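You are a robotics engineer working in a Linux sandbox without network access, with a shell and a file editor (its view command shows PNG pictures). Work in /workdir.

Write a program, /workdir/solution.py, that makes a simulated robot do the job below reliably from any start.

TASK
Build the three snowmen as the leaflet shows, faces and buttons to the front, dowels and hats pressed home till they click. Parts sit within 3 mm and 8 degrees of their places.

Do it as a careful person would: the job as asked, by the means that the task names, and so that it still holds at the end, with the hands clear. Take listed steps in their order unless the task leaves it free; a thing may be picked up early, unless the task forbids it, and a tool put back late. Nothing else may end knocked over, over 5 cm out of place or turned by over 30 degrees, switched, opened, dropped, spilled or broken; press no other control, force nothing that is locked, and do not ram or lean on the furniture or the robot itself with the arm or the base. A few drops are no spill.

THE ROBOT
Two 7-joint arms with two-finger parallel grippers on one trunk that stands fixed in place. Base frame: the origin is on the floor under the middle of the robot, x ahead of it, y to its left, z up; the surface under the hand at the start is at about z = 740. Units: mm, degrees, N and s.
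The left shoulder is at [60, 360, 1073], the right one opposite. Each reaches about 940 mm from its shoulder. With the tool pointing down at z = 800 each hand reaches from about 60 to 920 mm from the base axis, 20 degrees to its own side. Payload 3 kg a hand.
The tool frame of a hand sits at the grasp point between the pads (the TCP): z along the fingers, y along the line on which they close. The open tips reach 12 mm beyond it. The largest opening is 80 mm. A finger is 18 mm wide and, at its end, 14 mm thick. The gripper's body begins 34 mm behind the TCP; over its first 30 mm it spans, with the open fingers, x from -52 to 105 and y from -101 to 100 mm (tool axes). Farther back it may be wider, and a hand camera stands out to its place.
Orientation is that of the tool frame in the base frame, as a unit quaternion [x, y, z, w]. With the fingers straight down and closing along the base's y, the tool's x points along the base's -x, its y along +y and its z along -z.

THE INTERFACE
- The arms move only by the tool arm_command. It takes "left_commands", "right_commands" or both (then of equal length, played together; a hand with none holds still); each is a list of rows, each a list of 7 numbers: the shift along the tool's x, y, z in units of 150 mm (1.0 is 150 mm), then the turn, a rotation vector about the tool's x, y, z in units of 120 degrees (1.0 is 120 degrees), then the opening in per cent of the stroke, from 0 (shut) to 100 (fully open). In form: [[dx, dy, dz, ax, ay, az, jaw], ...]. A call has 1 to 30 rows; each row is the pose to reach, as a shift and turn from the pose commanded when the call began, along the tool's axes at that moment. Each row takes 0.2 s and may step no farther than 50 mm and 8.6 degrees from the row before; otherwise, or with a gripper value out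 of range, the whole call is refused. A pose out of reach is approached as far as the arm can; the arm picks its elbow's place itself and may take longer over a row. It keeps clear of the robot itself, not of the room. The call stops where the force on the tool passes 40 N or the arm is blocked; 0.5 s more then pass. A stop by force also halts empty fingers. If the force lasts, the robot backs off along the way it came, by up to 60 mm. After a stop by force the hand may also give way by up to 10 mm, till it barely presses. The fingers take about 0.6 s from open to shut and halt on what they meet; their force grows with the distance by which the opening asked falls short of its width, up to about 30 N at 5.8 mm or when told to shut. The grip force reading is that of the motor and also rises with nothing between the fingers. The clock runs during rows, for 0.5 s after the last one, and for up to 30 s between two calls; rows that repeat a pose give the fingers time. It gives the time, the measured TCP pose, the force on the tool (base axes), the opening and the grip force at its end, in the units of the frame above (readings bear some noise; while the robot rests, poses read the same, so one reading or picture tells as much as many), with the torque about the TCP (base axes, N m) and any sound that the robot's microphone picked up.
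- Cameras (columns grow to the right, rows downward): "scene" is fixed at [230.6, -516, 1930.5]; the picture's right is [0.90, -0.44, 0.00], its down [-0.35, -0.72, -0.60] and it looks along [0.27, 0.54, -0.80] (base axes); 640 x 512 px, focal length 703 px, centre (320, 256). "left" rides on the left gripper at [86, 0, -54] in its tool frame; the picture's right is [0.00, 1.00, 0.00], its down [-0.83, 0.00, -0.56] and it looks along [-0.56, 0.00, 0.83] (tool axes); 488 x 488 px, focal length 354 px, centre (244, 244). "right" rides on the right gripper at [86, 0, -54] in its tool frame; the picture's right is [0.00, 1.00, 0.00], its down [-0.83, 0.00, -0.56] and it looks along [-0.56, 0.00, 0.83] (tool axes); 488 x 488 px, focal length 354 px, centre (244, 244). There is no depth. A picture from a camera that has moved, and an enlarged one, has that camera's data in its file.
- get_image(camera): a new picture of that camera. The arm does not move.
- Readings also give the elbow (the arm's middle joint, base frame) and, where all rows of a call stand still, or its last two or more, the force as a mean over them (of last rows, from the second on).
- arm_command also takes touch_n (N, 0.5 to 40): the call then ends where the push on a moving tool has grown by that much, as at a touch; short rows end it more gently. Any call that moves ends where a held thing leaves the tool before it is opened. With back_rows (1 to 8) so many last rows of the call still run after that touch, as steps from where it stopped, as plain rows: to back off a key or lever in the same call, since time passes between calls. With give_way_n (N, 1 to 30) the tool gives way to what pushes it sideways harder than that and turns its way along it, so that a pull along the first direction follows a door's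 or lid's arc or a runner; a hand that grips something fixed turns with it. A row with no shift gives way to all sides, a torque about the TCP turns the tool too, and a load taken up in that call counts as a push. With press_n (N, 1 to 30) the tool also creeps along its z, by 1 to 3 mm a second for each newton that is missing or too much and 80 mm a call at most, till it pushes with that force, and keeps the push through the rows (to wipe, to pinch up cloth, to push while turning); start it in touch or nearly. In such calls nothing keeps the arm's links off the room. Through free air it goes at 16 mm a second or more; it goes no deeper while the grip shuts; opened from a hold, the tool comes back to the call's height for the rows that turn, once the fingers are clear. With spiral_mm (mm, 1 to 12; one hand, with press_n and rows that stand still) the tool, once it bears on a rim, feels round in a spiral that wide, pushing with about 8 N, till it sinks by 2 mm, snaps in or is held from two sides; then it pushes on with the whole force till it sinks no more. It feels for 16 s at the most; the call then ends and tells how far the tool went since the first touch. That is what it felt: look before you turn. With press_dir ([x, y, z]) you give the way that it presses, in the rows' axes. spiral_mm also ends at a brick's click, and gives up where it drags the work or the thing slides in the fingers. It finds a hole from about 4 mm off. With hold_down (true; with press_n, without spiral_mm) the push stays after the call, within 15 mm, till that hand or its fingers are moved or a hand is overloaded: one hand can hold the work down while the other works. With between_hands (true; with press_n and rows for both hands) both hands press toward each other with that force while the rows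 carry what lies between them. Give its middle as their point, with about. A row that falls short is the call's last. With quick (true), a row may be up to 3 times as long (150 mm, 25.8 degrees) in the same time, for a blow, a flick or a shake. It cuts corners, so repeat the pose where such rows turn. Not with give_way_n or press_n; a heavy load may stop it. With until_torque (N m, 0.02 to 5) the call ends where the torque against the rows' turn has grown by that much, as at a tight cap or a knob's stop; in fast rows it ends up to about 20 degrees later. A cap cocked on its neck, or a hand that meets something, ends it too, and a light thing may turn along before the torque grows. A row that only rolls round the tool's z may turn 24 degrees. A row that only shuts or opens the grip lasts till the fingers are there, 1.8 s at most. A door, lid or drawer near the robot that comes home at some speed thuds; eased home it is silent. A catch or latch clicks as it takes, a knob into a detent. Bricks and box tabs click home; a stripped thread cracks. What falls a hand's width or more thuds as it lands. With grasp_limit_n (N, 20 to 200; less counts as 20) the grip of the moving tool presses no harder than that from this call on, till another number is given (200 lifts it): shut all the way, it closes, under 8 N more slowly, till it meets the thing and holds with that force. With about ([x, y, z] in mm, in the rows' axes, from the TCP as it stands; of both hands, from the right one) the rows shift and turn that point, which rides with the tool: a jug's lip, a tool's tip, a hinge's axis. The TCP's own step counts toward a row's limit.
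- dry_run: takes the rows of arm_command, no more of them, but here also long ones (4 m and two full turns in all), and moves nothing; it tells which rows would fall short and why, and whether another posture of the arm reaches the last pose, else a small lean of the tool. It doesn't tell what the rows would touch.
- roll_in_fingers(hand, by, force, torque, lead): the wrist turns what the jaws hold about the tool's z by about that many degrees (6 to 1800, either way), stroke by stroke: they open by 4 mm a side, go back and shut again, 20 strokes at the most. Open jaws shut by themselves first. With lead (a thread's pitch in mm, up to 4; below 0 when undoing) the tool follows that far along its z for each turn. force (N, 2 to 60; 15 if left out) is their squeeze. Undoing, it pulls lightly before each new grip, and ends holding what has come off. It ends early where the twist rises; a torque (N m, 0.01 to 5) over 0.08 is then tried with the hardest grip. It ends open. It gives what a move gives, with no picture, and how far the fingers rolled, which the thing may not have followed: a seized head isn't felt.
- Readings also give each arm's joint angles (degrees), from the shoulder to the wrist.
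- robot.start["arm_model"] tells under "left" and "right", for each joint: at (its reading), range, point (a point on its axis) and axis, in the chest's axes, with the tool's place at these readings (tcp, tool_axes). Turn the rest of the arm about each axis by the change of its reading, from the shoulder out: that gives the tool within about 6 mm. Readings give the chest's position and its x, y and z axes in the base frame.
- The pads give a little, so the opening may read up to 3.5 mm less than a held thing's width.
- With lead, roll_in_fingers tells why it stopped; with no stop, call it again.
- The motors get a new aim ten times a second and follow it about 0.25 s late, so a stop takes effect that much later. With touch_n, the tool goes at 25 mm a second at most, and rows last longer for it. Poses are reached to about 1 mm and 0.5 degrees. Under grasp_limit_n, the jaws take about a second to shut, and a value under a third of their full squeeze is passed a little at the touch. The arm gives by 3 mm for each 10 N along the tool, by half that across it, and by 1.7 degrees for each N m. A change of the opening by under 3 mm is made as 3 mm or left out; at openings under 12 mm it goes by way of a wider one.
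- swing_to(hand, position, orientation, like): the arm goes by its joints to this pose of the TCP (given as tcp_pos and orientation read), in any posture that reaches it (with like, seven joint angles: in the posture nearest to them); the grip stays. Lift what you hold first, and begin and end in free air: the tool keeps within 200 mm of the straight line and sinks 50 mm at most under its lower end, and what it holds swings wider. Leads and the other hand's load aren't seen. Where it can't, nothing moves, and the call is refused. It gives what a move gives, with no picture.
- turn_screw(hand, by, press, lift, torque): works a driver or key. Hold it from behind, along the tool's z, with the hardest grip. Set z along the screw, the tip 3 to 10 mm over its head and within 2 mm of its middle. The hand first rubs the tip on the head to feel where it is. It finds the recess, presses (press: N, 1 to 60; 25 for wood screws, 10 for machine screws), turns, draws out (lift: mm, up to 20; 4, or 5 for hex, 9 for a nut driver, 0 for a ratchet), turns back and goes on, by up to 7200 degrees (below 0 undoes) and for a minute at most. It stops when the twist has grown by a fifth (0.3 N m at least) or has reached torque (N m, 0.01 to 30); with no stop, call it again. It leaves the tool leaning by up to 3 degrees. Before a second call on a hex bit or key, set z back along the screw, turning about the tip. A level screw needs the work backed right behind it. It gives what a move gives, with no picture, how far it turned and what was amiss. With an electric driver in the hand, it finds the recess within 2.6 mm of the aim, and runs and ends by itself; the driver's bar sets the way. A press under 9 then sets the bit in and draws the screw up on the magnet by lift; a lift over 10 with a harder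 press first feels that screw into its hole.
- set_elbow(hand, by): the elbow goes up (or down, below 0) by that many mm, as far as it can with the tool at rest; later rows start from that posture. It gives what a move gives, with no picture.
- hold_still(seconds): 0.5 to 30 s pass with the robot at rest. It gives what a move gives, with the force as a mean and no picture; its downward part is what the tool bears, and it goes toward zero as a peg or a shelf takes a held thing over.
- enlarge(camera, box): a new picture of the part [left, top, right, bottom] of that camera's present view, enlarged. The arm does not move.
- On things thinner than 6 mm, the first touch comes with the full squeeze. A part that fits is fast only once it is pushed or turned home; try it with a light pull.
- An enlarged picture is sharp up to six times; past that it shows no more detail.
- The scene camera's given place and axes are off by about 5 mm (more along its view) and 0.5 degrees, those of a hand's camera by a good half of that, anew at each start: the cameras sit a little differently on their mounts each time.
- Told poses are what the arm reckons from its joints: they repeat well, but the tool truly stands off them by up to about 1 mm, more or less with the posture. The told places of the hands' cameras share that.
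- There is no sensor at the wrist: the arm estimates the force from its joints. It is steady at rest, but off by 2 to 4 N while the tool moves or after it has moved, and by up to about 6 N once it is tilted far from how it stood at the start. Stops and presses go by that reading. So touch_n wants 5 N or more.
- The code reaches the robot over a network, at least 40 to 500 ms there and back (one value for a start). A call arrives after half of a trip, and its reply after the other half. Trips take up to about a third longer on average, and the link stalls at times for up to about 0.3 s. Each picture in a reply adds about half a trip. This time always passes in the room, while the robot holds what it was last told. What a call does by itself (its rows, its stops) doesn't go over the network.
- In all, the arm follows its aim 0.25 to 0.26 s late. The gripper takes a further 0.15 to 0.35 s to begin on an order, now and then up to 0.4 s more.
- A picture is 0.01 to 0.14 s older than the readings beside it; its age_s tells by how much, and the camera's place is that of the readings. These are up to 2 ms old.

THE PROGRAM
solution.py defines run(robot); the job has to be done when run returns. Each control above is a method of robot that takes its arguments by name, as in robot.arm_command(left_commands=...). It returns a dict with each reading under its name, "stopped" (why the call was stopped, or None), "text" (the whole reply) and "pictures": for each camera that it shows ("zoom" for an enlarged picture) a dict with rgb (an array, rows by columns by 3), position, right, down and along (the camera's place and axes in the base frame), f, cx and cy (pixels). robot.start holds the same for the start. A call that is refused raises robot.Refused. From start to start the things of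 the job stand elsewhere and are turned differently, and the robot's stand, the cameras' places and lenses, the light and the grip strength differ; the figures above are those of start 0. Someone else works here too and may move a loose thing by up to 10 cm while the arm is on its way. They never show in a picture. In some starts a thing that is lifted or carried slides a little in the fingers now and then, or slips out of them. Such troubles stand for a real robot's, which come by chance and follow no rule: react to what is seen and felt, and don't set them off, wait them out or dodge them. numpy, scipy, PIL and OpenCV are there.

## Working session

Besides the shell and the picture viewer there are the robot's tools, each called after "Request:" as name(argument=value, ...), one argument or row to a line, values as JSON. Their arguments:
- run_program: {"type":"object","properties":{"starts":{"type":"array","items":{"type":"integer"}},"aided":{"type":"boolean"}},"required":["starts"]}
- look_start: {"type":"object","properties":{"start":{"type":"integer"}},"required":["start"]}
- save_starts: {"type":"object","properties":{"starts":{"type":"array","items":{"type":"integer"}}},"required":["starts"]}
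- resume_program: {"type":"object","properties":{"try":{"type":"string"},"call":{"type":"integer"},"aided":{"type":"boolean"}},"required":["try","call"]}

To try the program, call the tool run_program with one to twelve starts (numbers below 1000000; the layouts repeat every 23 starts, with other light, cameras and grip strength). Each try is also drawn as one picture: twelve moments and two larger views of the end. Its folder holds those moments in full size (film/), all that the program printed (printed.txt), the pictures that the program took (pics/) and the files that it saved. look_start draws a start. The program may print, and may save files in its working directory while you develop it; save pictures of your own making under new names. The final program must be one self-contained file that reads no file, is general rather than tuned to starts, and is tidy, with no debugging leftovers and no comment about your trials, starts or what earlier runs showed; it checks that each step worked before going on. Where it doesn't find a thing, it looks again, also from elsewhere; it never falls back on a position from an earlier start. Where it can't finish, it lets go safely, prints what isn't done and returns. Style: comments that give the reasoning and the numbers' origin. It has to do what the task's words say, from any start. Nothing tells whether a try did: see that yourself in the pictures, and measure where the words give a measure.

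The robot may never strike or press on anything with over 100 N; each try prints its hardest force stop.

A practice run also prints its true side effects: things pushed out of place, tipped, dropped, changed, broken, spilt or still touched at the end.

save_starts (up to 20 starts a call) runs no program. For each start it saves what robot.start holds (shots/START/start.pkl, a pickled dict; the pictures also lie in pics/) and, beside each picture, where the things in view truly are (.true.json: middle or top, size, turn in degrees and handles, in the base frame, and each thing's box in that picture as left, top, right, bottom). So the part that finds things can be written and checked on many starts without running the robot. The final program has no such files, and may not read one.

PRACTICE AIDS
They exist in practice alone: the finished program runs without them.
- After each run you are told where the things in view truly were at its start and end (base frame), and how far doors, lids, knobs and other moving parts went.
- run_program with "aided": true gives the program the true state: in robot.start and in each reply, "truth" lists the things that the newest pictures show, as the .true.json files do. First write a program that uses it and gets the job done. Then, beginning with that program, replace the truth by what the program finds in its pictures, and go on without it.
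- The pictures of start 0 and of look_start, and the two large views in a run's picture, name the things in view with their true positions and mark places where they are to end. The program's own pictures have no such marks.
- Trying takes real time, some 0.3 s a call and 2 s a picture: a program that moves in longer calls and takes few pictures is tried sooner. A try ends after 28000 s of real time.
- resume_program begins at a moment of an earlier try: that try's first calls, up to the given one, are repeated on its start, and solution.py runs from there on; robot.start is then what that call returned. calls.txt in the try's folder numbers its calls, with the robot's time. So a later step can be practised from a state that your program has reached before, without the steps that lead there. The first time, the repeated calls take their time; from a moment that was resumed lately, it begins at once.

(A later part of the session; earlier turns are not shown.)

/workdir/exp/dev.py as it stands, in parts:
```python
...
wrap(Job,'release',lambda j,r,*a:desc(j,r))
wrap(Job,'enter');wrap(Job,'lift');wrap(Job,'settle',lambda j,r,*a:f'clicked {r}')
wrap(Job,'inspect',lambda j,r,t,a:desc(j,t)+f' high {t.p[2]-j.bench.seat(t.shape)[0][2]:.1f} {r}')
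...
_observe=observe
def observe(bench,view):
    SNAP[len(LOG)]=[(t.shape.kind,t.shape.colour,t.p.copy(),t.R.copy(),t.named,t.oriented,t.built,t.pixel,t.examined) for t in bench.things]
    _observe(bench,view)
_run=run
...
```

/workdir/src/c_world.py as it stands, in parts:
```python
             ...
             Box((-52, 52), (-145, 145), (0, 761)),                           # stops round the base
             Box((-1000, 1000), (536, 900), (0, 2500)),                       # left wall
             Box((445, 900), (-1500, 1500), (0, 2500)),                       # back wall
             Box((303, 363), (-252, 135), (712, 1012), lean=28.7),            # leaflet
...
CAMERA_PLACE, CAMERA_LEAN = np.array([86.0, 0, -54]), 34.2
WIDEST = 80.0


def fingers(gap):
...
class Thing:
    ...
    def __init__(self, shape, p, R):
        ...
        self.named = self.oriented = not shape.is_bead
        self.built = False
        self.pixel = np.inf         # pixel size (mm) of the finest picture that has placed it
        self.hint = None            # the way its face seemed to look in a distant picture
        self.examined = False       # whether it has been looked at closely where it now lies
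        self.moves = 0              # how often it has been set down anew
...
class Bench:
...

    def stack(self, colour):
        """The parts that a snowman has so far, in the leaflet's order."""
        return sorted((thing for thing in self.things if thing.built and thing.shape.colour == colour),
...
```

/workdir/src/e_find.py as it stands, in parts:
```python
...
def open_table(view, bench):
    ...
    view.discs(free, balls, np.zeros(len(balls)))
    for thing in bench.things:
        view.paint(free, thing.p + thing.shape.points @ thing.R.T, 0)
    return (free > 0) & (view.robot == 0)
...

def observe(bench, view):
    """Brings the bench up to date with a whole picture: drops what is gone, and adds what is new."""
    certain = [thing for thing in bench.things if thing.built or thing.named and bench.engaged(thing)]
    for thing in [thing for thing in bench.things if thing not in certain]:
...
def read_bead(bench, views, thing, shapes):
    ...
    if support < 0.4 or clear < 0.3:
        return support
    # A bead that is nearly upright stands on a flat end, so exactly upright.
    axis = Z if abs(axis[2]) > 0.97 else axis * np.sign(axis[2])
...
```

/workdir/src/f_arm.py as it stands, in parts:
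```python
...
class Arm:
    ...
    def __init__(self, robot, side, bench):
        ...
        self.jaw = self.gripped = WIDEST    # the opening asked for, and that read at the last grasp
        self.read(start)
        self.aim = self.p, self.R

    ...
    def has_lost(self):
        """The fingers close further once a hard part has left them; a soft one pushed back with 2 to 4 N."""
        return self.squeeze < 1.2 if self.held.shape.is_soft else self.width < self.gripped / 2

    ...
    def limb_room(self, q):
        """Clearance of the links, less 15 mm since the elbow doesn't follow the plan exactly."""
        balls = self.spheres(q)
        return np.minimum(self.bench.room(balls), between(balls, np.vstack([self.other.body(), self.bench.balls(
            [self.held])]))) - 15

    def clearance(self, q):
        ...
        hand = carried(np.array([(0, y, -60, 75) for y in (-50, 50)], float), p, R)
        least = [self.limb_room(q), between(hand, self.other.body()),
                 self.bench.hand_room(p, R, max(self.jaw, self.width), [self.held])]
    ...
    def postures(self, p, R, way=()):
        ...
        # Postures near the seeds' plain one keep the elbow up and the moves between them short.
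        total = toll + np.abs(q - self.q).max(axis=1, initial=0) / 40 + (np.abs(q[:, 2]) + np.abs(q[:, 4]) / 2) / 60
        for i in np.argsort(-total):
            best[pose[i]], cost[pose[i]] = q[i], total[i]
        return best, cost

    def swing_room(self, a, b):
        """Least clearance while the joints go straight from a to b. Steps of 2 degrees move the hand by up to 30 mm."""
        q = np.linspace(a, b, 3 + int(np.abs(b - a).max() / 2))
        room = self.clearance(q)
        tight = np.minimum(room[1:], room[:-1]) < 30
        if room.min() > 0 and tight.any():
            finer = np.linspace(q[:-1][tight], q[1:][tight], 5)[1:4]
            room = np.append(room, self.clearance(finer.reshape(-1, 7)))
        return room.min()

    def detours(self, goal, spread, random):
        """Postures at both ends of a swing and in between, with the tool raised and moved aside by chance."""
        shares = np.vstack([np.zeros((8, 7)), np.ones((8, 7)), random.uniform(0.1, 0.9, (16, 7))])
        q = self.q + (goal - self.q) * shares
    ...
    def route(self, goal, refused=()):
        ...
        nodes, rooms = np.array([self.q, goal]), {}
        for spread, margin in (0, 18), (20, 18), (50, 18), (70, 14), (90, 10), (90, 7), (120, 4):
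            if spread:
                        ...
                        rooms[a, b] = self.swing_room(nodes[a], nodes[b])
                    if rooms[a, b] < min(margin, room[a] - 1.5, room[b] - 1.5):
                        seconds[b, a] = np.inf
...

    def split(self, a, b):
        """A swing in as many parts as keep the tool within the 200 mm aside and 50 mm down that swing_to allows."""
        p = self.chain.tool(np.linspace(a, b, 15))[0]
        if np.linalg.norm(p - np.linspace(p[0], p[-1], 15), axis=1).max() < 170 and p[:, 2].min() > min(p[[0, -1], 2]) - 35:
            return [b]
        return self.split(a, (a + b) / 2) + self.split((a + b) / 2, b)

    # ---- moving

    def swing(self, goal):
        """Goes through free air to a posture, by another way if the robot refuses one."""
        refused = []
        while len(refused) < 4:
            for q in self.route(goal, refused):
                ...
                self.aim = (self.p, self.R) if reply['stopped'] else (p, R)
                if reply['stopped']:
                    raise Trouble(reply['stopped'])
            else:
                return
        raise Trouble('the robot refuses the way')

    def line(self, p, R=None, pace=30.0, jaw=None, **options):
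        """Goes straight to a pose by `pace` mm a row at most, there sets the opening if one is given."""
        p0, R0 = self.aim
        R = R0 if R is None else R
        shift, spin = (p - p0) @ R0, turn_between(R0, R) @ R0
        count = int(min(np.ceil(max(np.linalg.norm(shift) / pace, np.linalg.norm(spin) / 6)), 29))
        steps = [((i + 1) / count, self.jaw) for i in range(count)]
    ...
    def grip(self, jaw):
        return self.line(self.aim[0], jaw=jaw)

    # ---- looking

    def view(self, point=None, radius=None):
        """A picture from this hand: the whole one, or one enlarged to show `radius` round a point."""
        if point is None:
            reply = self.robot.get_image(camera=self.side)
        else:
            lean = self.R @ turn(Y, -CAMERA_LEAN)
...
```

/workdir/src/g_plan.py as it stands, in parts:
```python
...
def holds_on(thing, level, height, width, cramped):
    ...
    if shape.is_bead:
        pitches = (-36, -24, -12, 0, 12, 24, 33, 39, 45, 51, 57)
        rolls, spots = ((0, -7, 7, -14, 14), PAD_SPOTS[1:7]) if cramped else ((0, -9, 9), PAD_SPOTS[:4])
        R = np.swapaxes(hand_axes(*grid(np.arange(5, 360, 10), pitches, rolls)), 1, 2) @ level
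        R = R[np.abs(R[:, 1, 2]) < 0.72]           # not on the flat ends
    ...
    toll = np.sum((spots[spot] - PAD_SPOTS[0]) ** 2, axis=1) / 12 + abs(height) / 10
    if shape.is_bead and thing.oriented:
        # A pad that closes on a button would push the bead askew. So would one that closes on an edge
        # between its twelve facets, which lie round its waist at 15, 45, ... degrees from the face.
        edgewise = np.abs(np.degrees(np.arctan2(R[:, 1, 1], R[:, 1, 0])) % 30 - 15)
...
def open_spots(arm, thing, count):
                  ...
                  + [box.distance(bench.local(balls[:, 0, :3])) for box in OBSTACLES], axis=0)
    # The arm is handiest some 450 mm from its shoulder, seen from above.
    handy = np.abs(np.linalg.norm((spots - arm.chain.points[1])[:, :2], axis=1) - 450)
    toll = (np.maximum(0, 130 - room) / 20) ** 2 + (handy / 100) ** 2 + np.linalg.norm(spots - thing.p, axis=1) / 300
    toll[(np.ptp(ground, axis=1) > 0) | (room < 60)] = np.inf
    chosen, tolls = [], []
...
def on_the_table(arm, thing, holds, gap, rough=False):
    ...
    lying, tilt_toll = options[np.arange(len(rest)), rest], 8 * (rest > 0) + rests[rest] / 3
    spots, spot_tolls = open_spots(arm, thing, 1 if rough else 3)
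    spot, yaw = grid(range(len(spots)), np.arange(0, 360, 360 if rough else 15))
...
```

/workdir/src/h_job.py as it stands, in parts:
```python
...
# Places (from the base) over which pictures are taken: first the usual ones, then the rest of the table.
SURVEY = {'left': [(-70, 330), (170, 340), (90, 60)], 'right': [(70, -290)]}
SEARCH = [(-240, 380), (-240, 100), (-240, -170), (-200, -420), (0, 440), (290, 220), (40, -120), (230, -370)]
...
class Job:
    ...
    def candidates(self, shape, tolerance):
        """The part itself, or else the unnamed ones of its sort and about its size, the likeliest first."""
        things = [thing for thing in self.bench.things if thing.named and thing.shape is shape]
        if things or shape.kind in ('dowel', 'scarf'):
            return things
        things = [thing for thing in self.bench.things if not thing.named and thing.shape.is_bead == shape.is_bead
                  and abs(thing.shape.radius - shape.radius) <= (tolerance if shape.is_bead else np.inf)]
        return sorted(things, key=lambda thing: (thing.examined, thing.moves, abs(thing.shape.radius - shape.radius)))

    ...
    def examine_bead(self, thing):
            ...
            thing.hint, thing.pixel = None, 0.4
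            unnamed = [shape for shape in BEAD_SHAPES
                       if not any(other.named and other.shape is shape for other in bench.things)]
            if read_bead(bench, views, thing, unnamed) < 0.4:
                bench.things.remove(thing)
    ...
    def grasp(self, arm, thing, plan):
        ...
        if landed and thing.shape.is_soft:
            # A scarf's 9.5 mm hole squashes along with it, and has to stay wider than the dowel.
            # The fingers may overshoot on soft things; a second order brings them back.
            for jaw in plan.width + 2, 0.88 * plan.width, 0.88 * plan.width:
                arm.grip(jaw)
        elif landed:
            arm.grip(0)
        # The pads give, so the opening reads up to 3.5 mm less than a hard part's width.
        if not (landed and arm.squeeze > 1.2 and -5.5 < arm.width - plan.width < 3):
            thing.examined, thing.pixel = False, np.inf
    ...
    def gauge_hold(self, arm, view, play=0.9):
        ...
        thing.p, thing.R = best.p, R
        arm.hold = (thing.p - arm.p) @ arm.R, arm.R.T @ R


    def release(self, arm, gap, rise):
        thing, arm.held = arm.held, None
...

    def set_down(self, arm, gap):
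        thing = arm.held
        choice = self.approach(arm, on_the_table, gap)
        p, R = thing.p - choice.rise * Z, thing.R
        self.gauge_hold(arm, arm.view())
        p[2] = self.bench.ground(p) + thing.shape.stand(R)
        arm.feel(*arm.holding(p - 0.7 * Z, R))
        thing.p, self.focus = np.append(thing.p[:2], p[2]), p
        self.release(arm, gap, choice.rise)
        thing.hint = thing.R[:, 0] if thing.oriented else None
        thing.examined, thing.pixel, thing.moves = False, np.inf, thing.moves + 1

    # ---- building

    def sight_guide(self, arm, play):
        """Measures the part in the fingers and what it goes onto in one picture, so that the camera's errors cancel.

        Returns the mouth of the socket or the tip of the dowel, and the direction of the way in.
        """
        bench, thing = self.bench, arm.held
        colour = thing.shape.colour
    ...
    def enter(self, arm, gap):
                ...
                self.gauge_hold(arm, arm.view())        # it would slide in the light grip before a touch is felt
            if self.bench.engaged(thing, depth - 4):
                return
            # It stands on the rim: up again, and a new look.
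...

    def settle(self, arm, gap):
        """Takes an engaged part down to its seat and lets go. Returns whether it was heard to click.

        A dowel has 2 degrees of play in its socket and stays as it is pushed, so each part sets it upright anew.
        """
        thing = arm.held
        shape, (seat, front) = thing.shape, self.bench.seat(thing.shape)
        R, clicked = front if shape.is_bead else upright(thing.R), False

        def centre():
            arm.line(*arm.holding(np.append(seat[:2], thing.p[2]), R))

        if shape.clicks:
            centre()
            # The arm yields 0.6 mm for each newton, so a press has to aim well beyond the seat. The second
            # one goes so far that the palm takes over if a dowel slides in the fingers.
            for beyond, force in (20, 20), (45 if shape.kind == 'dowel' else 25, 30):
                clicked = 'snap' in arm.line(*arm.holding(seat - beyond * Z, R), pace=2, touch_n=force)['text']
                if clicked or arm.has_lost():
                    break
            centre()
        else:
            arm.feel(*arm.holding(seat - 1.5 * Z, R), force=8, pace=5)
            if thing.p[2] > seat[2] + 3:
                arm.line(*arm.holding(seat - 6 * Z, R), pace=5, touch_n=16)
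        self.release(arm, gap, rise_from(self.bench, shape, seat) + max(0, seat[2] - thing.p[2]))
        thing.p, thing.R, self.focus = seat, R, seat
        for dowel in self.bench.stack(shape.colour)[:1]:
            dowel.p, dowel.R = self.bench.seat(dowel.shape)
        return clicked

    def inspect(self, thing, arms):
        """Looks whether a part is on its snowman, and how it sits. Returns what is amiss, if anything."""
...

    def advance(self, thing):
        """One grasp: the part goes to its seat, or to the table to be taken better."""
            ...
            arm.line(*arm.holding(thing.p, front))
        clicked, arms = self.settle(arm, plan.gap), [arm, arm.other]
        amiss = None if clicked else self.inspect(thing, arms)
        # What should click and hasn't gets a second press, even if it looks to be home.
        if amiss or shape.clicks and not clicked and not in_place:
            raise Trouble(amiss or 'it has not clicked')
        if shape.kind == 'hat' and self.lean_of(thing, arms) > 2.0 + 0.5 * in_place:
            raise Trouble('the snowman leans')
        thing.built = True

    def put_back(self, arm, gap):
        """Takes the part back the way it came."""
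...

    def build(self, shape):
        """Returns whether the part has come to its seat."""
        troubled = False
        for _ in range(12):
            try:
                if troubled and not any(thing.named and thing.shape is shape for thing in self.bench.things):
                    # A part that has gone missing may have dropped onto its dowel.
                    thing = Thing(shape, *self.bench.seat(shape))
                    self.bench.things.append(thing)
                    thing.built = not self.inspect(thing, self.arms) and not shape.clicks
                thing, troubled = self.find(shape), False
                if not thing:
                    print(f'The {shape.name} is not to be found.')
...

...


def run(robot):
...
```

```bash
cd /workdir; cat > tmp/t39.py <<'E'
exec(open('/workdir/tmp/lib.py').read())
def rad(a,q):
    p,R=a.chain.tool(q);hand=carried(np.column_stack([HAND_POINTS,0*HAND_POINTS[:,0]]),p,R);s=a.spheres(q)
    f=lambda b:(np.linalg.norm(b[...,:2],axis=-1)-b[...,3]).min(1)
    return f(hand),f(s[:,8:]),f(s[:,3:8])
acc=[];
for k in (0,1,4,7,11,15,21,22):
    r=Run(f'014_start{k}');prev=r.S
    for i,(n,kk,rr) in enumerate(r.L,1):
        if n=='swing_to':
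            h=kk['hand'];a=r.arms[h];q0=np.array(prev[h+'_joint angles']);q=np.linspace(q0,kk['like'],15)
            A,B,C=rad(a,q)
            if isinstance(rr,str):
                for x in r.arms.values(): x.read(prev)
                print(k,i,h,a.p.round(),np.round(kk['position']),'hand',A[[0,-1]].round(),A.min().round(),'wrist',B[[0,-1]].round(),B.min().round(),'elb',C.min().round(),'other',between(np.concatenate([a.spheres(q)],1),a.other.body()).min().round(),np.round(kk['like']),rr[:30])
            else: acc.append((A.min(),B.min(),C.min(),A[-1],B[-1]))
        if not isinstance(rr,str) and 'left_tcp_pos' in rr: prev=rr
acc=np.array(acc);print(np.sort(acc,0)[:25].round())
E
python3 tmp/t39.py
```

```text
7 163 left [776. 216. 873.] [690.  96. 945.] hand [716. 620.] 620.0 wrist [586. 488.] 488.0 elb 307.0 other 60.0 [ 26.  64.  -0.  33. -11. 113. -20.] it found no way there; nothing
7 202 left [725. 520. 825.] [594. 216. 945.] hand [843. 473.] 473.0 wrist [773. 423.] 423.0 elb 264.0 other 60.0 [  17.    7.   -4.  135. -127.   17.  -40.] it found no way there; nothing
15 187 left [359.  21. 820.] [272. -61. 816.] hand [211. 132.] 132.0 wrist [72. 35.] 35.0 elb -23.0 other 60.0 [ 97.  48. -14. 106. -44.  94. -26.] it found no way there; nothing
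15 189 left [333.  33. 831.] [272. -61. 816.] hand [183. 132.] 132.0 wrist [55. 35.] 34.0 elb -25.0 other 60.0 [ 97.  48. -14. 106. -44.  94. -26.] it found no way there; nothing
15 191 left [272. -52. 851.] [272. -61. 816.] hand [124. 132.] 124.0 wrist [27. 35.] 27.0 elb -20.0 other 60.0 [ 97.  48. -14. 106. -44.  94. -26.] it found no way there; nothing
15 193 left [275. -76. 863.] [272. -61. 816.] hand [145. 132.] 132.0 wrist [40. 35.] 35.0 elb -20.0 other 60.0 [ 97.  48. -14. 106. -44.  94. -26.] it found no way there; nothing
15 207 left [264.  64. 849.] [273. -62. 816.] hand [157. 132.] 132.0 wrist [108.  43.] 43.0 elb 7.0 other 60.0 [ 91.  47.  -7. 106. -48.  97. -23.] it found no way there; nothing
15 209 left [250.  -5. 817.] [273. -62. 816.] hand [130. 132.] 130.0 wrist [76. 43.] 43.0 elb 7.0 other 60.0 [ 91.  47.  -7. 106. -48.  97. -23.] it found no way there; nothing
15 211 left [312. -25. 873.] [273. -62. 816.] hand [181. 132.] 132.0 wrist [87. 43.] 43.0 elb 7.0 other 60.0 [ 91.  47.  -7. 106. -48.  97. -23.] it found no way there; nothing
15 213 left [309. -50. 878.] [273. -62. 816.] hand [186. 132.] 132.0 wrist [87. 43.] 43.0 elb 7.0 other 60.0 [ 91.  47.  -7. 106. -48.  97. -23.] it found no way there; nothing
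15 227 left [365.  37. 840.] [298. -82. 816.] hand [298. 195.] 195.0 wrist [257. 110.] 110.0 elb 15.0 other 60.0 [ 81.  56.  -2.  88. -42. 109. -25.] it found no way there; nothing
15 229 left [349. -67. 861.] [298. -82. 816.] hand [259. 195.] 195.0 wrist [188. 110.] 110.0 elb 15.0 other 58.0 [ 81.  56.  -2.  88. -42. 109. -25.] it found no way there; nothing
15 231 left [376. -73. 872.] [298. -82. 816.] hand [280. 195.] 195.0 wrist [181. 110.] 110.0 elb 15.0 other 60.0 [ 81.  56.  -2.  88. -42. 109. -25.] it found no way there; nothing
15 233 left [314. -42. 857.] [298. -82. 816.] hand [209. 195.] 195.0 wrist [132. 110.] 110.0 elb 15.0 other 60.0 [ 81.  56.  -2.  88. -42. 109. -25.] it found no way there; nothing
15 247 left [385.  40. 876.] [298. -81. 816.] hand [325. 195.] 195.0 wrist [248. 110.] 110.0 elb 15.0 other 60.0 [ 81.  56.  -2.  88. -42. 109. -25.] it found no way there; nothing
15 249 left [395.   3. 888.] [298. -81. 816.] hand [299. 195.] 195.0 wrist [221. 110.] 110.0 elb 15.0 other 35.0 [ 81.  56.  -2.  88. -42. 109. -25.] it found no way there; nothing
15 251 left [297. -71. 851.] [298. -81. 816.] hand [189. 195.] 189.0 wrist [104. 110.] 104.0 elb 15.0 other 60.0 [ 81.  56.  -2.  88. -42. 109. -25.] it found no way there; nothing
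15 253 left [304. -95. 864.] [298. -81. 816.] hand [207. 195.] 195.0 wrist [117. 110.] 110.0 elb 15.0 other 60.0 [ 81.  56.  -2.  88. -42. 109. -25.] it found no way there; nothing
15 267 left [384.  40. 876.] [298. -81. 816.] hand [324. 195.] 195.0 wrist [244. 110.] 110.0 elb 15.0 other 60.0 [ 81.  55.  -2.  88. -42. 109. -25.] it found no way there; nothing
15 269 left [398.   9. 890.] [298. -81. 816.] hand [301. 195.] 195.0 wrist [221. 110.] 110.0 elb 15.0 other 38.0 [ 81.  55.  -2.  88. -42. 109. -25.] it found no way there; nothing
15 271 left [298. -70. 851.] [298. -81. 816.] hand [189. 195.] 189.0 wrist [102. 110.] 102.0 elb 15.0 other 60.0 [ 81.  55.  -2.  88. -42. 109. -25.] it found no way there; nothing
15 273 left [298. -97. 863.] [298. -81. 816.] hand [203. 195.] 195.0 wrist [113. 110.] 110.0 elb 15.0 other 60.0 [ 81.  55.  -2.  88. -42. 109. -25.] it found no way there; nothing
15 287 left [385.  39. 875.] [299. -81. 816.] hand [325. 195.] 195.0 wrist [247. 110.] 110.0 elb 15.0 other 60.0 [ 81.  56.  -2.  88. -42. 109. -25.] it found no way there; nothing
15 289 left [395.   3. 888.] [299. -81. 816.] hand [299. 195.] 195.0 wrist [222. 110.] 110.0 elb 15.0 other 36.0 [ 81.  56.  -2.  88. -42. 109. -25.] it found no way there; nothing
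15 291 left [298. -71. 852.] [299. -81. 816.] hand [190. 195.] 190.0 wrist [104. 110.] 104.0 elb 15.0 other 60.0 [ 81.  56.  -2.  88. -42. 109. -25.] it found no way there; nothing
15 293 left [302. -97. 864.] [299. -81. 816.] hand [206. 195.] 195.0 wrist [116. 110.] 110.0 elb 15.0 other 60.0 [ 81.  56.  -2.  88. -42. 109. -25.] it found no way there; nothing
15 307 left [383.  40. 877.] [298. -81. 816.] hand [324. 195.] 195.0 wrist [249. 110.] 110.0 elb 15.0 other 60.0 [ 81.  56.  -2.  88. -42. 109. -25.] it found no way there; nothing
15 309 left [390.   3. 888.] [298. -81. 816.] hand [294. 195.] 195.0 wrist [221. 110.] 110.0 elb 15.0 other 37.0 [ 81.  56.  -2.  88. -42. 109. -25.] it found no way there; nothing
15 311 left [298. -71. 851.] [298. -81. 816.] hand [190. 195.] 190.0 wrist [104. 110.] 104.0 elb 15.0 other 60.0 [ 81.  56.  -2.  88. -42. 109. -25.] it found no way there; nothing
15 313 left [304. -94. 864.] [298. -81. 816.] hand [206. 195.] 195.0 wrist [116. 110.] 110.0 elb 15.0 other 60.0 [ 81.  56.  -2.  88. -42. 109. -25.] it found no way there; nothing
15 327 left [385.  38. 876.] [298. -82. 816.] hand [325. 195.] 195.0 wrist [250. 110.] 110.0 elb 15.0 other 60.0 [ 81.  56.  -2.  88. -42. 109. -25.] it found no way there; nothing
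15 329 left [391.  -0. 886.] [298. -82. 816.] hand [295. 195.] 195.0 wrist [222. 110.] 110.0 elb 15.0 other 35.0 [ 81.  56.  -2.  88. -42. 109. -25.] it found no way there; nothing
15 331 left [297. -72. 850.] [298. -82. 816.] hand [190. 195.] 190.0 wrist [104. 110.] 104.0 elb 15.0 other 60.0 [ 81.  56.  -2.  88. -42. 109. -25.] it found no way there; nothing
15 333 left [304. -95. 863.] [298. -82. 816.] hand [207. 195.] 195.0 wrist [116. 110.] 110.0 elb 15.0 other 60.0 [ 81.  56.  -2.  88. -42. 109. -25.] it found no way there; nothing
21 188 left [365. 167. 822.] [ 529.  215. 1106.] hand [291. 414.] 291.0 wrist [319. 233.] 225.0 elb 112.0 other 60.0 [ 157.   30. -130.  149.   89.    8.  113.] it found no way there; nothing
21 189 left [365. 167. 822.] [ 554.  231. 1055.] hand [291. 444.] 291.0 wrist [319. 272.] 267.0 elb 100.0 other 60.0 [ 133.   31. -111.  145.  112.   16.   93.] it found no way there; nothing
21 190 left [365. 167. 822.] [ 557.  216. 1045.] hand [291. 441.] 291.0 wrist [319. 275.] 267.0 elb 102.0 other 60.0 [ 130.   29. -106.  143.  116.   14.   90.] it found no way there; nothing
21 191 left [365. 167. 822.] [ 548.  228. 1081.] hand [291. 437.] 291.0 wrist [319. 259.] 256.0 elb 108.0 other 60.0 [ 142.   30. -119.  146.  102.   13.  100.] it found no way there; nothing
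22 299 right [324. -93. 817.] [200. 112. 836.] hand [333. 174.] 174.0 wrist [430. 223.] 223.0 elb 10.0 other 60.0 [ 81.  67.  -2.  61. -13. 133. -13.] it found no way there; nothing
22 300 right [324. -93. 817.] [248. 106. 866.] hand [333. 201.] 201.0 wrist [430. 235.] 235.0 elb 19.0 other 60.0 [ 81.  64.  -8.  62. -15. 133. -20.] it found no way there; nothing
22 302 right [238.  34. 909.] [238. 115. 817.] hand [268. 200.] 200.0 wrist [343. 238.] 238.0 elb 20.0 other 60.0 [ 80.  73.  -6.  53. -15. 134. -17.] it found no way there; nothing
22 304 right [279.  30. 975.] [238. 115. 817.] hand [308. 200.] 200.0 wrist [370. 238.] 238.0 elb 20.0 other 60.0 [ 80.  73.  -6.  53. -15. 134. -17.] it found no way there; nothing
22 344 right [314.  30. 816.] [191. 219. 930.] hand [168. 198.] 148.0 wrist [ 77. 106.] 77.0 elb -55.0 other 60.0 [109.  19. -33. 120.  18.  40. -26.] it found no way there; nothing
[[ 77.  -6. -60.  77.  -6.]
 [ 77.  -6. -54. 103.  25.]
 [103.  25. -49. 124.  40.]
 [104.  27. -45. 130.  58.]
 [124.  40. -28. 135.  62.]
 [124.  58. -27. 137.  64.]
 [130.  62. -24. 145.  67.]
 [130.  64. -21. 156.  73.]
 [134.  66. -19. 157.  79.]
 [135.  67. -19. 164.  79.]
 [137.  68. -16. 167.  80.]
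 [137.  69. -16. 168.  84.]
 [143.  73. -14. 174.  86.]
 [145.  76. -10. 176.  89.]
 [156.  77.  -9. 180.  93.]
 [156.  79.  -6. 184.  95.]
 [157.  79.  -6. 186. 100.]
 [164.  80.  -3. 188. 102.]
 [164.  84.   2. 189. 102.]
 [167.  86.  11. 189. 102.]
 [168.  87.  13. 189. 102.]
 [168.  87.  14. 189. 103.]
 [174.  89.  15. 190. 103.]
 [176.  89.  15. 197. 105.]
 [176.  93.  16. 202. 106.]]
```

```bash
cd /workdir
python3 - <<'E'
exec(open('/workdir/tmp/lib.py').read())
for k in (0,1,4,7,22):
    r=Run(f'014_start{k}')
    for l in open(r.d+'/dev.txt'):
        m=re.match(r'\[(\d+)-(\d+)\].* grasp (\w+) scarf (\w+).* w (\S+)/(\S+)',l)
        if m:
            e=int(m[2]);h=m[4];out=[]
            for i in range(e-2,e+4):
                n,kk,rr=r.L[i-1]
                if n=='arm_command' or n=='swing_to': out.append(f"{kk[h+'_commands'][-1][6]*0.8 if n=='arm_command' else 0:.1f}->{rr[h+'_grip_width']}/{rr[h+'_finger_force']}{'S' if rr['stopped'] else ''}")
            print(k,m[3],m[6],*out)
E
```

```text
0 red 36.0 38.0->37.6/0.1 31.7->32.3/2.3 31.7->32.3/2.1 31.7->32.3/2.4 0.0->32.3/2.3 0.0->32.3/2.8
0 green 31.6 33.6->33.9/0.0 27.8->23.0/14.5S 27.8->28.6/2.3 27.8->28.5/2.2 0.0->28.5/2.1 0.0->28.5/2.1
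0 blue 28.0 30.0->29.4/0.0 24.6->25.4/3.3 24.6->25.4/2.3 24.6->25.4/2.7 0.0->25.4/2.8
1 red 36.0 38.0->37.8/0.0 31.7->30.8/4.4S 31.7->30.8/5.0 31.7->30.8/4.9 0.0->30.8/4.9 0.0->30.8/5.2
1 green 31.6 33.6->33.9/0.1 27.8->23.8/15.1S 27.8->28.9/3.0 27.8->28.9/3.3 0.0->28.9/2.7 0.0->28.9/3.4
1 blue 28.0 30.0->29.6/0.0 24.6->23.8/6.3S 24.6->23.8/5.9 24.6->23.8/6.4 0.0->23.8/6.4
1 blue 28.0 30.0->30.0/0.1 24.6->23.8/5.0S 24.6->23.8/5.3 24.6->23.8/5.7 0.0->23.8/5.3 0.0->23.8/5.4
1 blue 28.0 30.0->30.0/0.1 24.6->23.0/20.6S 24.6->25.4/2.9 24.6->25.4/2.6 0.0->25.4/2.3
1 blue 28.0 30.0->30.0/0.1 24.6->23.8/5.6S 24.6->23.8/5.5 24.6->23.8/6.0 0.0->23.8/5.5
1 blue 28.0 30.0->29.6/0.1 24.6->23.8/5.5S 24.6->23.8/5.5 24.6->23.8/5.1 0.0->23.8/5.2
4 red 36.0 38.0->37.6/0.1 31.7->32.3/2.3 31.7->32.3/2.6 31.7->32.3/2.7 0.0->32.3/2.9 0.0->32.3/3.2
4 green 31.6 33.6->34.0/0.1 27.8->27.4/7.8 27.8->26.4/5.6S 27.8->26.4/6.0 0.0->26.4/5.6 0.0->26.4/4.6
4 blue 28.0 30.0->30.0/0.1 24.6->25.1/3.8 24.6->25.1/3.4 24.6->25.1/3.3 0.0->25.1/3.1
7 red 36.0 38.0->37.7/0.1 31.7->30.6/5.7S 31.7->30.6/4.8 31.7->30.3/4.7 0.0->30.3/4.8 0.0->30.3/3.8
7 green 31.6 33.6->34.0/0.0 27.8->22.4/15.6S 27.8->27.5/3.1 27.8->27.5/2.8 0.0->27.5/2.6 0.0->27.5/2.6
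7 blue 28.0 30.0->29.6/0.1 24.6->24.1/4.3S 24.6->24.1/5.1 24.6->24.1/5.2 0.0->24.1/5.7
22 red 36.0 38.0->37.7/0.0 31.7->32.2/2.5S 31.7->32.6/3.1 31.7->32.4/3.4 0.0->32.4/2.9 0.0->32.4/2.8
22 green 31.6 33.6->33.8/0.1 27.8->28.1/0.5S 27.8->28.6/2.3 27.8->28.6/2.2 0.0->28.6/1.9 0.0->28.6/2.2
22 blue 28.0 30.0->29.5/0.0 24.6->24.7/4.0 24.6->25.2/2.3S 24.6->25.4/2.6 0.0->25.4/2.7
```

```bash
cd /workdir; cp -r src src_014; cat > tmp/e15.py <<'E'
exec(open('/workdir/tmp/ed.py').read())
# ---- world
sub('c_world.py',"Box((-1000, 1000), (536, 900), (0, 2500)), ","Box((-1000, 1000), (523, 900), (0, 2500)), ")
sub('c_world.py',"Box((445, 900), (-1500, 1500), (0, 2500)), ","Box((433, 900), (-1500, 1500), (0, 2500)), ")
sub('c_world.py',"""        self.built = False
""","""        self.built = self.clicked = False
""")
sub('c_world.py',"""        self.examined = False  ""","""        self.expected = None        # the orientation in which the hand has set it down
        self.examined = False  """)
sub('c_world.py',"""    def stack(self, colour):
""","""    def known(self, shape):
        return next((thing for thing in self.things if thing.named and thing.shape is shape), None)

    def stack(self, colour):
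""")
sub('c_world.py',"""WIDEST = 80.0
""","""WIDEST = 80.0
TRUNK = np.array([(0, 0, z, 70.0) for z in range(700, 1300, 50)])
""")
# ---- arm
sub('f_arm.py',"""        self.read(start)
""","""        self.shunned = np.zeros((0, 7))     # postures that the robot has refused, or that have led to a bump
        self.read(start)
""")
sub('f_arm.py',"""a soft one pushed back with 2 to 4 N.\"\"\"
        return self.squeeze < 1.2""","""a soft one pushes back with about 2 N.\"\"\"
        return self.squeeze < 0.8""")
sub('f_arm.py',"""        balls = self.spheres(q)
        return np.minimum(self.bench.room(balls), between(balls, np.vstack([self.other.body(), self.bench.balls(
            [self.held])]))) - 15
""","""        balls, others = self.spheres(q), np.vstack([TRUNK, self.other.body(), self.bench.balls([self.held])])
        return np.minimum(self.bench.room(balls), between(balls, others)) - 15
""")
sub('f_arm.py',"between(hand, self.other.body()),","between(hand, np.vstack([TRUNK, self.other.body()])),")
sub('f_arm.py',"""        total = toll + np.abs(q - self.q).max(axis=1, initial=0) / 40 + (np.abs(q[:, 2]) + np.abs(q[:, 4]) / 2) / 60
""","""        total = toll + np.abs(q - self.q).max(axis=1, initial=0) / 40 + (np.abs(q[:, 2]) + np.abs(q[:, 4]) / 2) / 60
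        total += np.maximum(0, np.abs(q[:, 2]) - 75) / 4 + 40 * (cdist(q, self.shunned, 'chebyshev') < 14).sum(axis=1)
""")
cut('f_arm.py',"    def swing_room(","    def detours(",'''    def swing_room(self, a, b):
        """Least clearance while the joints go straight from a to b, but for that near a tight start or end."""
        q = np.linspace(a, b, 3 + int(np.abs(b - a).max() / 2))     # 2 degrees move the hand by up to 30 mm
        room = self.clearance(q)
        at_ends, tight = room[[0, -1]], np.minimum(room[1:], room[:-1]) < 30
        if room.min() > 0 and tight.any():
            finer = np.linspace(q[:-1][tight], q[1:][tight], 5)[1:4].reshape(-1, 7)
            q, room = np.vstack([q, finer]), np.append(room, self.clearance(finer))
        # The arm strays from the line by next to nothing at its ends, and the more the farther from them.
        due = (at_ends - 1.5 + 0.5 * cdist(q, [a, b], 'chebyshev')).min(axis=1)
        return room[room < due].min(initial=FAR)

''')
sub('f_arm.py',"in (0, 18), (20, 18), (50, 18), (70, 14), (90, 10), (90, 7), (120, 4):","in (0, 22), (20, 22), (50, 22), (70, 16), (90, 11), (90, 7), (120, 4):")
sub('f_arm.py',"if rooms[a, b] < min(margin, room[a] - 1.5, room[b] - 1.5):","if rooms[a, b] < margin:")
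cut('f_arm.py',"    def split(","    # ---- moving",'''    def split(self, a, b):
        """A swing in as many parts as keep the tool within the 200 mm aside and 50 mm down that swing_to allows.

        The robot may also change the tool's lean evenly and not as the joints would; the two have to be alike.
        """
        p, R = self.chain.tool(np.linspace(a, b, 15))
        aside = np.linalg.norm(p - np.linspace(p[0], p[-1], 15), axis=1).max()
        down = p[[0, -1], 2].min() - p[:, 2].min()
        if aside < 170 and down < 35 and angle(R[:, 2], np.linspace(R[0, 2], R[-1, 2], 15)).max() < 4:
            return [b]
        return self.split(a, (a + b) / 2) + self.split((a + b) / 2, b)

''')
sub('f_arm.py',"""                if reply['stopped']:
                    raise Trouble(reply['stopped'])
            else:
                return
        raise Trouble('the robot refuses the way')
""","""                if reply['stopped']:
                    if 'left the tool' not in reply['stopped']:
                        self.shun(goal)
                    raise Trouble(reply['stopped'])
            else:
                return
        self.shun(goal)
        raise Trouble('the robot refuses the way')

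    def shun(self, q):
        self.shunned = np.vstack([self.shunned, q])
""")
sub('f_arm.py',"""        return self.line(self.aim[0], jaw=jaw)
""","""        return self.line(self.aim[0], jaw=jaw)

    def pinch(self, width):
        \"\"\"Grips a soft part lightly. The fingers may overshoot on it; then they open and try again.\"\"\"
        for _ in range(4):
            replies = [self.grip(jaw) for jaw in (width + 1, 0.91 * width, 0.91 * width)]
            if self.width > 0.9 * width and not replies[-1]['stopped']:
                return
""")
# ---- plan
sub('g_plan.py',"""    # The arm is handiest some 450 mm from its shoulder, seen from above.
""","""    # Seen from above, the arm is handiest some 450 mm from its shoulder, and as far from the trunk at least.
""")
sub('g_plan.py',"""    toll[(np.ptp(""","""    toll += (np.maximum(0, 480 - np.linalg.norm(spots[:, :2], axis=1)) / 30) ** 2
    toll[(np.ptp(""")
sub('g_plan.py',"""    spots, spot_tolls =""","""    if shape.is_bead and thing.oriented:
        tilt_toll += 25 * np.maximum(0, -lying[:, 2, 0] - 0.4)      # on its nose or a button it would roll
    spots, spot_tolls =""")
# ---- find
sub('e_find.py',"def observe(bench, view):","def observe(bench, view, held=None):")
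sub('e_find.py',"""if thing.built or thing.named and bench.engaged(thing)]""","""
               if thing is held or thing.built or thing.named and bench.engaged(thing)]""")
sub('e_find.py',"""for thing in bench.things 
""","""for thing in bench.things
""")
cut('e_find.py',"    # A bead that is nearly upright stands","    return support\nXX" if 0 else None,'''    # A bead lies on a flat end or on a facet, which gives its tilt better than the hole's rim does.
    axis = axis if axis[2] > 0 else -axis
    rest = min(thing.shape.rests, key=lambda tilt: abs(tilt - angle(axis, Z)))
    if abs(rest - angle(axis, Z)) < 13:
        axis = direction(np.degrees(np.arctan2(axis[1], axis[0])), 90 - rest)
    axes, expected = [axis, -axis], thing.expected
    if expected is not None:
        axes = [axis for axis in axes if angle(axis, expected[:, 2]) < 25] or axes
    thing.R = align(Z, axes[0])
    shapes = [thing.shape] if thing.named else [shape for shape in shapes if abs(shape.radius - thing.shape.radius) < 2.6]
    readings = read_marks(shifted, thing, shapes, axes)
    if readings and readings[0][0] > 0:
        (score, shape, R), rival = readings[0], max((reading[0] for reading in readings[1:]), default=-1)
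        thing.hint = R[:, 0]
        # Spots seen at the bead's limb are placed badly, and don't tell top from bottom.
        if min(angle(R[:, 0], view.eye - thing.p) for view in views) < 62 and score > max(0.45, rival + 0.6):
            thing.shape, thing.R, thing.named, thing.oriented = shape, R, True, True
    if not thing.oriented and len(axes) == 1 and (expected[2, 0] < -0.4 or len(views) >= 3):
        # Its spots are out of sight, but it still lies as it was set down.
        thing.R, thing.oriented = align(expected[:, 2], axes[0]) @ expected, True
    if thing.oriented:
        thing.p = refit(bench, thing, views).p
    return support
''')
# ---- job
sub('h_job.py',"SURVEY = {'left': [(-70, 330), (170, 340), (90, 60)]","SURVEY = {'left': [(-70, 330), (170, 340), (90, 60), (-170, 110)]")
sub('h_job.py',"""        things = [thing for thing in self.bench.things if thing.named and thing.shape is shape]
        if things or shape.kind in ('dowel', 'scarf'):
            return things
""","""        if self.bench.known(shape):
            return [self.bench.known(shape)]
""")
sub('h_job.py',"""            unnamed = [shape for shape in BEAD_SHAPES
                       if not any(other.named and other.shape is shape for other in bench.things)]
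            if read_bead(bench, views, thing, unnamed) < 0.4:""","""            if read_bead(bench, views, thing, [shape for shape in BEAD_SHAPES if not bench.known(shape)]) < 0.4:""")
sub('h_job.py',"""            # A scarf's 9.5 mm hole squashes along with it, and has to stay wider than the dowel.
            # The fingers may overshoot on soft things; a second order brings them back.
            for jaw in plan.width + 2, 0.88 * plan.width, 0.88 * plan.width:
                arm.grip(jaw)
        elif landed:
            arm.grip(0)
""","""            arm.pinch(plan.width)       # a scarf's 9.5 mm hole squashes with it, and has to take the dowel
        elif landed:
            arm.grip(0)
        else:
            arm.shun(plan.pick.posture)
""")
sub('h_job.py',"arm.squeeze > 1.2 and","arm.squeeze > 0.8 and")
sub('h_job.py',"""arm.R.T @ R


    def release""","""arm.R.T @ R

    def release""")
cut('h_job.py',"    def set_down(","    # ---- building",'''    def set_down(self, arm, gap):
        bench, thing = self.bench, arm.held
        for _ in range(3):
            choice = self.approach(arm, on_the_table, gap)
            p, R, view = thing.p - choice.rise * Z, thing.R, arm.view()
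            self.gauge_hold(arm, view)
            observe(bench, view, thing)
            if bench.hand_room(choice.p[None], choice.R[None], gap, [thing])[0] > 0 and between(
                    carried(thing.shape.balls, p, R)[None], bench.balls([thing]))[0] > 5:
                break
        else:
            raise Trouble('no spot on the table is free')
        p[2] = bench.ground(p) + thing.shape.stand(R)
        arm.feel(*arm.holding(p - 0.7 * Z, R))
        thing.p, self.focus = np.append(thing.p[:2], p[2]), p
        self.release(arm, gap, choice.rise)
        thing.hint, thing.expected = (thing.R[:, 0], thing.R) if thing.oriented else (None, None)
        thing.examined, thing.pixel, thing.moves = False, np.inf, thing.moves + 1

''')
sub('h_job.py',"""            if self.bench.engaged(thing, depth - 4):
""","""            # A scarf that has caught on the tip is never lifted off again, as it would pull the base up.
            if self.bench.engaged(thing, 3 if shape.is_soft else depth - 4):
""")
cut('h_job.py',"    def settle(","    def inspect(",'''    def settle(self, arm, gap):
        """Takes an engaged part down to its seat and lets go.

        A dowel has 2 degrees of play in its socket and stays as it is pushed, so each part sets it upright anew.
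        """
        thing = arm.held
        shape, (seat, front) = thing.shape, self.bench.seat(thing.shape)
        R = front if shape.is_bead else upright(thing.R)

        def centre():
            arm.line(*arm.holding(np.append(seat[:2], thing.p[2]), R))

        if shape.clicks:
            centre()
            # The arm yields 0.6 mm for each newton, so a press has to aim well beyond the seat. The second
            # one goes so far that the palm takes over if a dowel slides in the fingers.
            for beyond, force in (20, 20), (45 if shape.kind == 'dowel' else 25, 30):
                if not thing.clicked and not arm.has_lost():
                    thing.clicked = 'snap' in arm.line(*arm.holding(seat - beyond * Z, R), pace=2, touch_n=force)['text']
            centre()
        else:
            arm.feel(*arm.holding(seat - 1.5 * Z, R), force=8, pace=5)
            if thing.p[2] > seat[2] + 3 and not shape.is_soft:
                arm.line(*arm.holding(seat - 6 * Z, R), pace=5, touch_n=16)
        self.release(arm, gap, rise_from(self.bench, shape, seat) + max(0, seat[2] - thing.p[2]))
        thing.p, thing.R, self.focus = seat, R, seat
        for dowel in self.bench.stack(shape.colour)[:1]:
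            dowel.p, dowel.R = self.bench.seat(dowel.shape)

''')
sub('h_job.py',"""    def advance(self, thing):""",'''    def fault(self, thing, arms):
        """What is amiss with a part on its snowman, if anything. A click tells better than a look that it is home."""
        amiss = None if thing.clicked else self.inspect(thing, arms)
        # Of the 3 mm allowed, one is left for the error of the measure; each try to right it leaves a little less.
        if not amiss and thing.shape.kind == 'hat' and self.lean_of(thing, arms) > 1.8 + 0.25 * thing.moves:
            amiss, thing.moves = 'the snowman leans', thing.moves + 1
        return amiss

    def advance(self, thing):''')
cut('h_job.py',"        clicked, arms = self.settle(","    def put_back(",'''        self.settle(arm, plan.gap)
        amiss = self.fault(thing, [arm, arm.other])
        # What should click and hasn't gets a second press, even if it looks to be home.
        if amiss or shape.clicks and not thing.clicked and not in_place:
            raise Trouble(amiss or 'it has not clicked')
        thing.built = True

''')
cut('h_job.py',"    def build(",None,'''    def build(self, shape):
        """Brings a part to its seat, or checks that it still sits right. Returns whether it does."""
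        bench, troubled = self.bench, False
        for _ in range(12):
            try:
                thing = bench.known(shape)
                if thing and thing.built:
                    amiss = self.fault(thing, self.arms)
                    thing.built = not amiss
                    if amiss:
                        raise Trouble(amiss)
                elif troubled and not thing:
                    # A part that has gone missing may have dropped onto its dowel.
                    thing = Thing(shape, *bench.seat(shape))
                    bench.things.append(thing)
                    thing.built = not self.inspect(thing, self.arms) and not shape.clicks
                thing, troubled = self.find(shape), False
                if not thing:
                    print(f'The {shape.name} is not to be found.')
                    return False
                if not thing.built:
                    self.advance(thing)
                if thing.built:
                    return True
            except Trouble as trouble:
                print(f'The {shape.name}: {trouble}')
                troubled = True
                for arm in self.arms:
                    if arm.held:
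                        self.empty_hand(arm)
        return False

    def work(self):
        self.locate_base()
        for arm in self.arms:
            self.calibrate(arm)
            for spot in SURVEY[arm.side]:
                with suppress(Trouble):
                    self.survey(spot)
        # A part that can't be had is tried once more when the others of its kind are out of the way.
        for kind, colour in product(STEPS, 2 * COLOURS):
            stack = self.bench.stack(colour)
            # A bead is looked at again before it is covered, since it can't be turned after that.
            if len(stack) == STEPS.index(kind) and all(self.build(top.shape) for top in stack[-1:] if top.shape.is_bead):
                self.build(SHAPES[kind, colour])
        for hat in [thing for thing in self.bench.things if thing.built and thing.shape.kind == 'hat']:
            self.build(hat.shape)
        for arm in self.arms:
            self.park(arm)


def run(robot):
    job = Job(robot)
    try:
        job.work()
    except Trouble as trouble:
        print(f'Stopped: {trouble}')
    built = [thing.shape for thing in job.bench.things if thing.built]
    missing = [shape.name for shape in SHAPES.values() if shape not in built]
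    print('Not done: ' + ', '.join(missing) if missing else 'All three snowmen are built.')
''')
sub('00_head.py',"from copy import copy\n","from contextlib import suppress\nfrom copy import copy\n")
E
python3 tmp/e15.py && sed -i "s/wrap(Job,'settle',lambda j,r,\*a:f'clicked {r}')/wrap(Job,'settle')/; s/^def observe(bench,view):/def observe(bench,view,held=None):/; s/_observe(bench,view)$/_observe(bench,view,held)/" exp/dev.py && ./mk.sh dev; nproc; (seq 0 22 | xargs -P $(nproc) -n 3 python3 tmp/t16.py) 2>&1 | sort -n
```

```text
2083 solution.py
2
Still running in the background as job /tmp/bash_jobs.1000/ab0d6d975ee4 (pid 5170).
```

```bash
cd /workdir; cat > tmp/e16.py <<'E'
exec(open('/workdir/tmp/ed.py').read())
sub('h_job.py',"""        things = [thing for thing in self.bench.things if not thing.named and thing.shape.is_bead == shape.is_bead
                  and abs(thing.shape.radius - shape.radius) <= (tolerance if shape.is_bead else np.inf)]
""","""        alike = [other for other in SHAPES.values() if other.kind == shape.kind]
        if shape.is_bead:
            alike = [other for other in BEAD_SHAPES if abs(other.radius - shape.radius) <= tolerance]
        things = [thing for thing in self.bench.things if not thing.named and thing.shape in alike]
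""")
E
python3 tmp/e16.py; ps aux | grep t16 | head -5
```

```text
agent     5187  0.0  0.0   3528  2400 ?        S    12:42   0:00 xargs -P 2 -n 3 python3 tmp/t16.py
agent     5228  0.0  0.0   4320  2648 ?        S    12:52   0:00 grep t16
```

```bash
cat /tmp/bash_jobs.1000/ab0d6d975ee4/stdout
```

```text
2083 solution.py
2
0 5 1 1 14 22 s6 6 s17 9 12 7 4 3 14 8 5 2 2 76s
1 6 3 1 12 ss22 21 9 20 s8 14 7 4 6 s6 6 6 2 1 80s
2 5 1 1 17 s20 8 9 s18 11 13 7 4 2 3 3 5 2 2 81s
3 3 1 1 14 s21 10 8 17 12 12 7 4 6 2 3 3 3 2 74s
4 5 2 1 12 s21 25 10 s19 12 15 8 4 6 4 7 5 2 1 69s
5 6 3 1 12 s22 17 10 s17 s12 14 7 4 3 3 3 6 2 1 82s
6 7 1 1 12 s22 s10 14 s20 15 12 7 4 7 ss16 8 7 2 1 87s
7 7 1 1 12 s19 17 13 17 X 14 7 4 2 10 6 7 2 1 64s
8 3 1 1 13 s24 25 8 25 9 12 7 4 9 3 sssss 3 3 2 98s
9 5 2 1 12 s19 s6 10 s18 s7 15 8 4 6 20 6 5 2 1 89s
10 6 3 1 12 24 14 7 s18 7 14 7 4 27 5 8 6 2 1 64s
11 3 1 1 13 s21 s6 6 20 X 11 7 4 1 3 4 3 3 2 88s
12 5 2 1 12 22 21 12 18 8 15 8 4 X 9 3 5 2 1 68s
13 5 2 1 14 s16 21 8 18 11 15 8 4 1 s11 4 5 2 1 74s
14 6 3 1 12 23 8 13 s18 ss9 14 7 4 2 5 5 6 2 1 65s
15 3 1 1 15 s25 21 8 s15 ss8 13 7 4 6 4 7 3 3 2 94s
16 6 3 1 12 20 10 ss9 15 10 15 7 4 7 4 9 6 2 1 69s
17 5 2 1 s12 s18 9 7 s16 10 15 8 4 6 5 4 5 2 1 67s
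18 5 1 1 12 24 11 16 s18 s8 13 7 4 3 5 7 5 2 2 65s
19 5 2 1 19 s18 9 24 24 7 15 8 4 7 6 4 5 2 1 61s
20 5 1 1 12 17 17 10 s17 s7 13 7 4 1 4 3 5 2 2 59s
21 3 1 1 24 17 9 - ss26 15 12 7 4 4 2 7 3 3 2 63s
22 6 1 1 20 s21 11 s22 ss22 R12 13 7 4 7 4 4 6 2 2 81s
```

```bash
cd /workdir; cat > tmp/e17.py <<'E'
exec(open('/workdir/tmp/ed.py').read())
sub('c_world.py',"(523, 900), (0, 2500)), ","(524, 900), (0, 2500)), ")
sub('g_plan.py',"""        pitches = (-36, -24, -12, 0, 12, 24, 33, 39, 45, 51, 57)
        rolls, spots = ((0, -7, 7, -14, 14), PAD_SPOTS[1:7]) if cramped else ((0, -9, 9), PAD_SPOTS[:4])
""","""        pitches, rolls, spots = (-36, -24, -12, 0, 12, 24, 33, 39, 45, 51, 57), (0, -9, 9), PAD_SPOTS[:4]
        if cramped:
            pitches, rolls, spots = pitches + (-33, -30, -27, -18, 48, 54, 61), (0, -7, 7, -14, 14), PAD_SPOTS[1:]
""")
E
python3 tmp/e17.py
python3 - <<'E'
s=open('/workdir/tmp/t16.py').read()
s=s.replace("V=len(sys.argv)==2","import os;ONLY=os.environ.get('ONLY');V=len(sys.argv)==2 or ONLY")
s=s.replace("            x=th[s];a=L","            if ONLY and s.name not in ONLY:\n                x=th[s];x.p,x.R=b.seat(s);x.built=True;continue\n            x=th[s];a=L")
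s=s.replace("p=np.array(t['centre']);p[2]=","p=np.array(t['centre'])-(w[2]=='head')*5.5*Rr[:,0];p[2]=")
open('/workdir/tmp/t16.py','w').write(s)
E
(ONLY="blue belly" python3 tmp/t16.py 7 11 22 &  ONLY="red head" python3 tmp/t16.py 12; ONLY="blue head" python3 tmp/t16.py 8; wait)
```

```text
red head on_the_table cost 109.2 tilt 139 [106, 51, 9] [-3.5  0.   6.5] -> [147, -14, 14] [-65. 341. 772.] 70.6 room 0.6 0.7 3 2 2.8s
red head on_its_seat cost 22.7 tilt 90 [178, 54, -1] [0. 0. 6.] -> [-45, -36, 0] [  2.  84. 888.] 13.4 room 4.9 10.4 3 5 1.1s
12 s22 4s
7 X 15s
blue head on_the_table cost 65.5 tilt 113 [175, 24, 0] [-3.5  0.   6.5] -> [155, 17, 7] [-62. 280. 770.] 57.0 room 6.0 2.4 1 1 2.7s
blue head on_the_table cost 60.9 tilt 113 [-125, 0, 0] [3.5 0.  6.5] -> [-128, 6, 5] [-57. 283. 769.] 50.6 room 6.0 3.8 2 1 3.5s
blue head on_the_table cost 60.9 tilt 113 [-25, 24, 0] [-3.5  0.   6.5] -> [-119, 1, -10] [-63. 278. 769.] 50.4 room 6.0 2.3 2 2 3.1s
blue head on_the_table cost 52.6 tilt 90 [155, 24, 0] [0. 0. 6.] -> [155, 1, 8] [-60. 279. 768.] 39.6 room 4.4 2.8 2 1 3.0s
blue head on_the_table cost 31.2 tilt 67 [155, 39, 0] [-3.5  0.   6.5] -> [126, 7, 4] [-62. 282. 769.] 24.4 room 5.8 5.1 1 1 3.3s
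8 sssss 16s
blue belly on_the_table cost 54.7 tilt 90 [-75, -30, 0] [-5.  0.  9.] -> [-94, 22, -12] [-162.  279.  766.] 34.0 room 3.0 4.7 3 5 12.8s
blue belly on_its_seat cost 20.1 tilt 42 [138, 6, 3] [-3.5  0.   6.5] -> [-15, -36, 0] [  6. -88. 822.] 13.5 room 6.0 4.1 2 3 2.5s
11 s20 15s
blue belly on_its_seat cost 10.4 tilt 0 [-7, 45, 0] [-3.5  0.   6.5] -> [135, 45, 0] [  2. -88. 826.] 4.0 room 6.0 7.5 4 4 3.9s
22 10 4s
```

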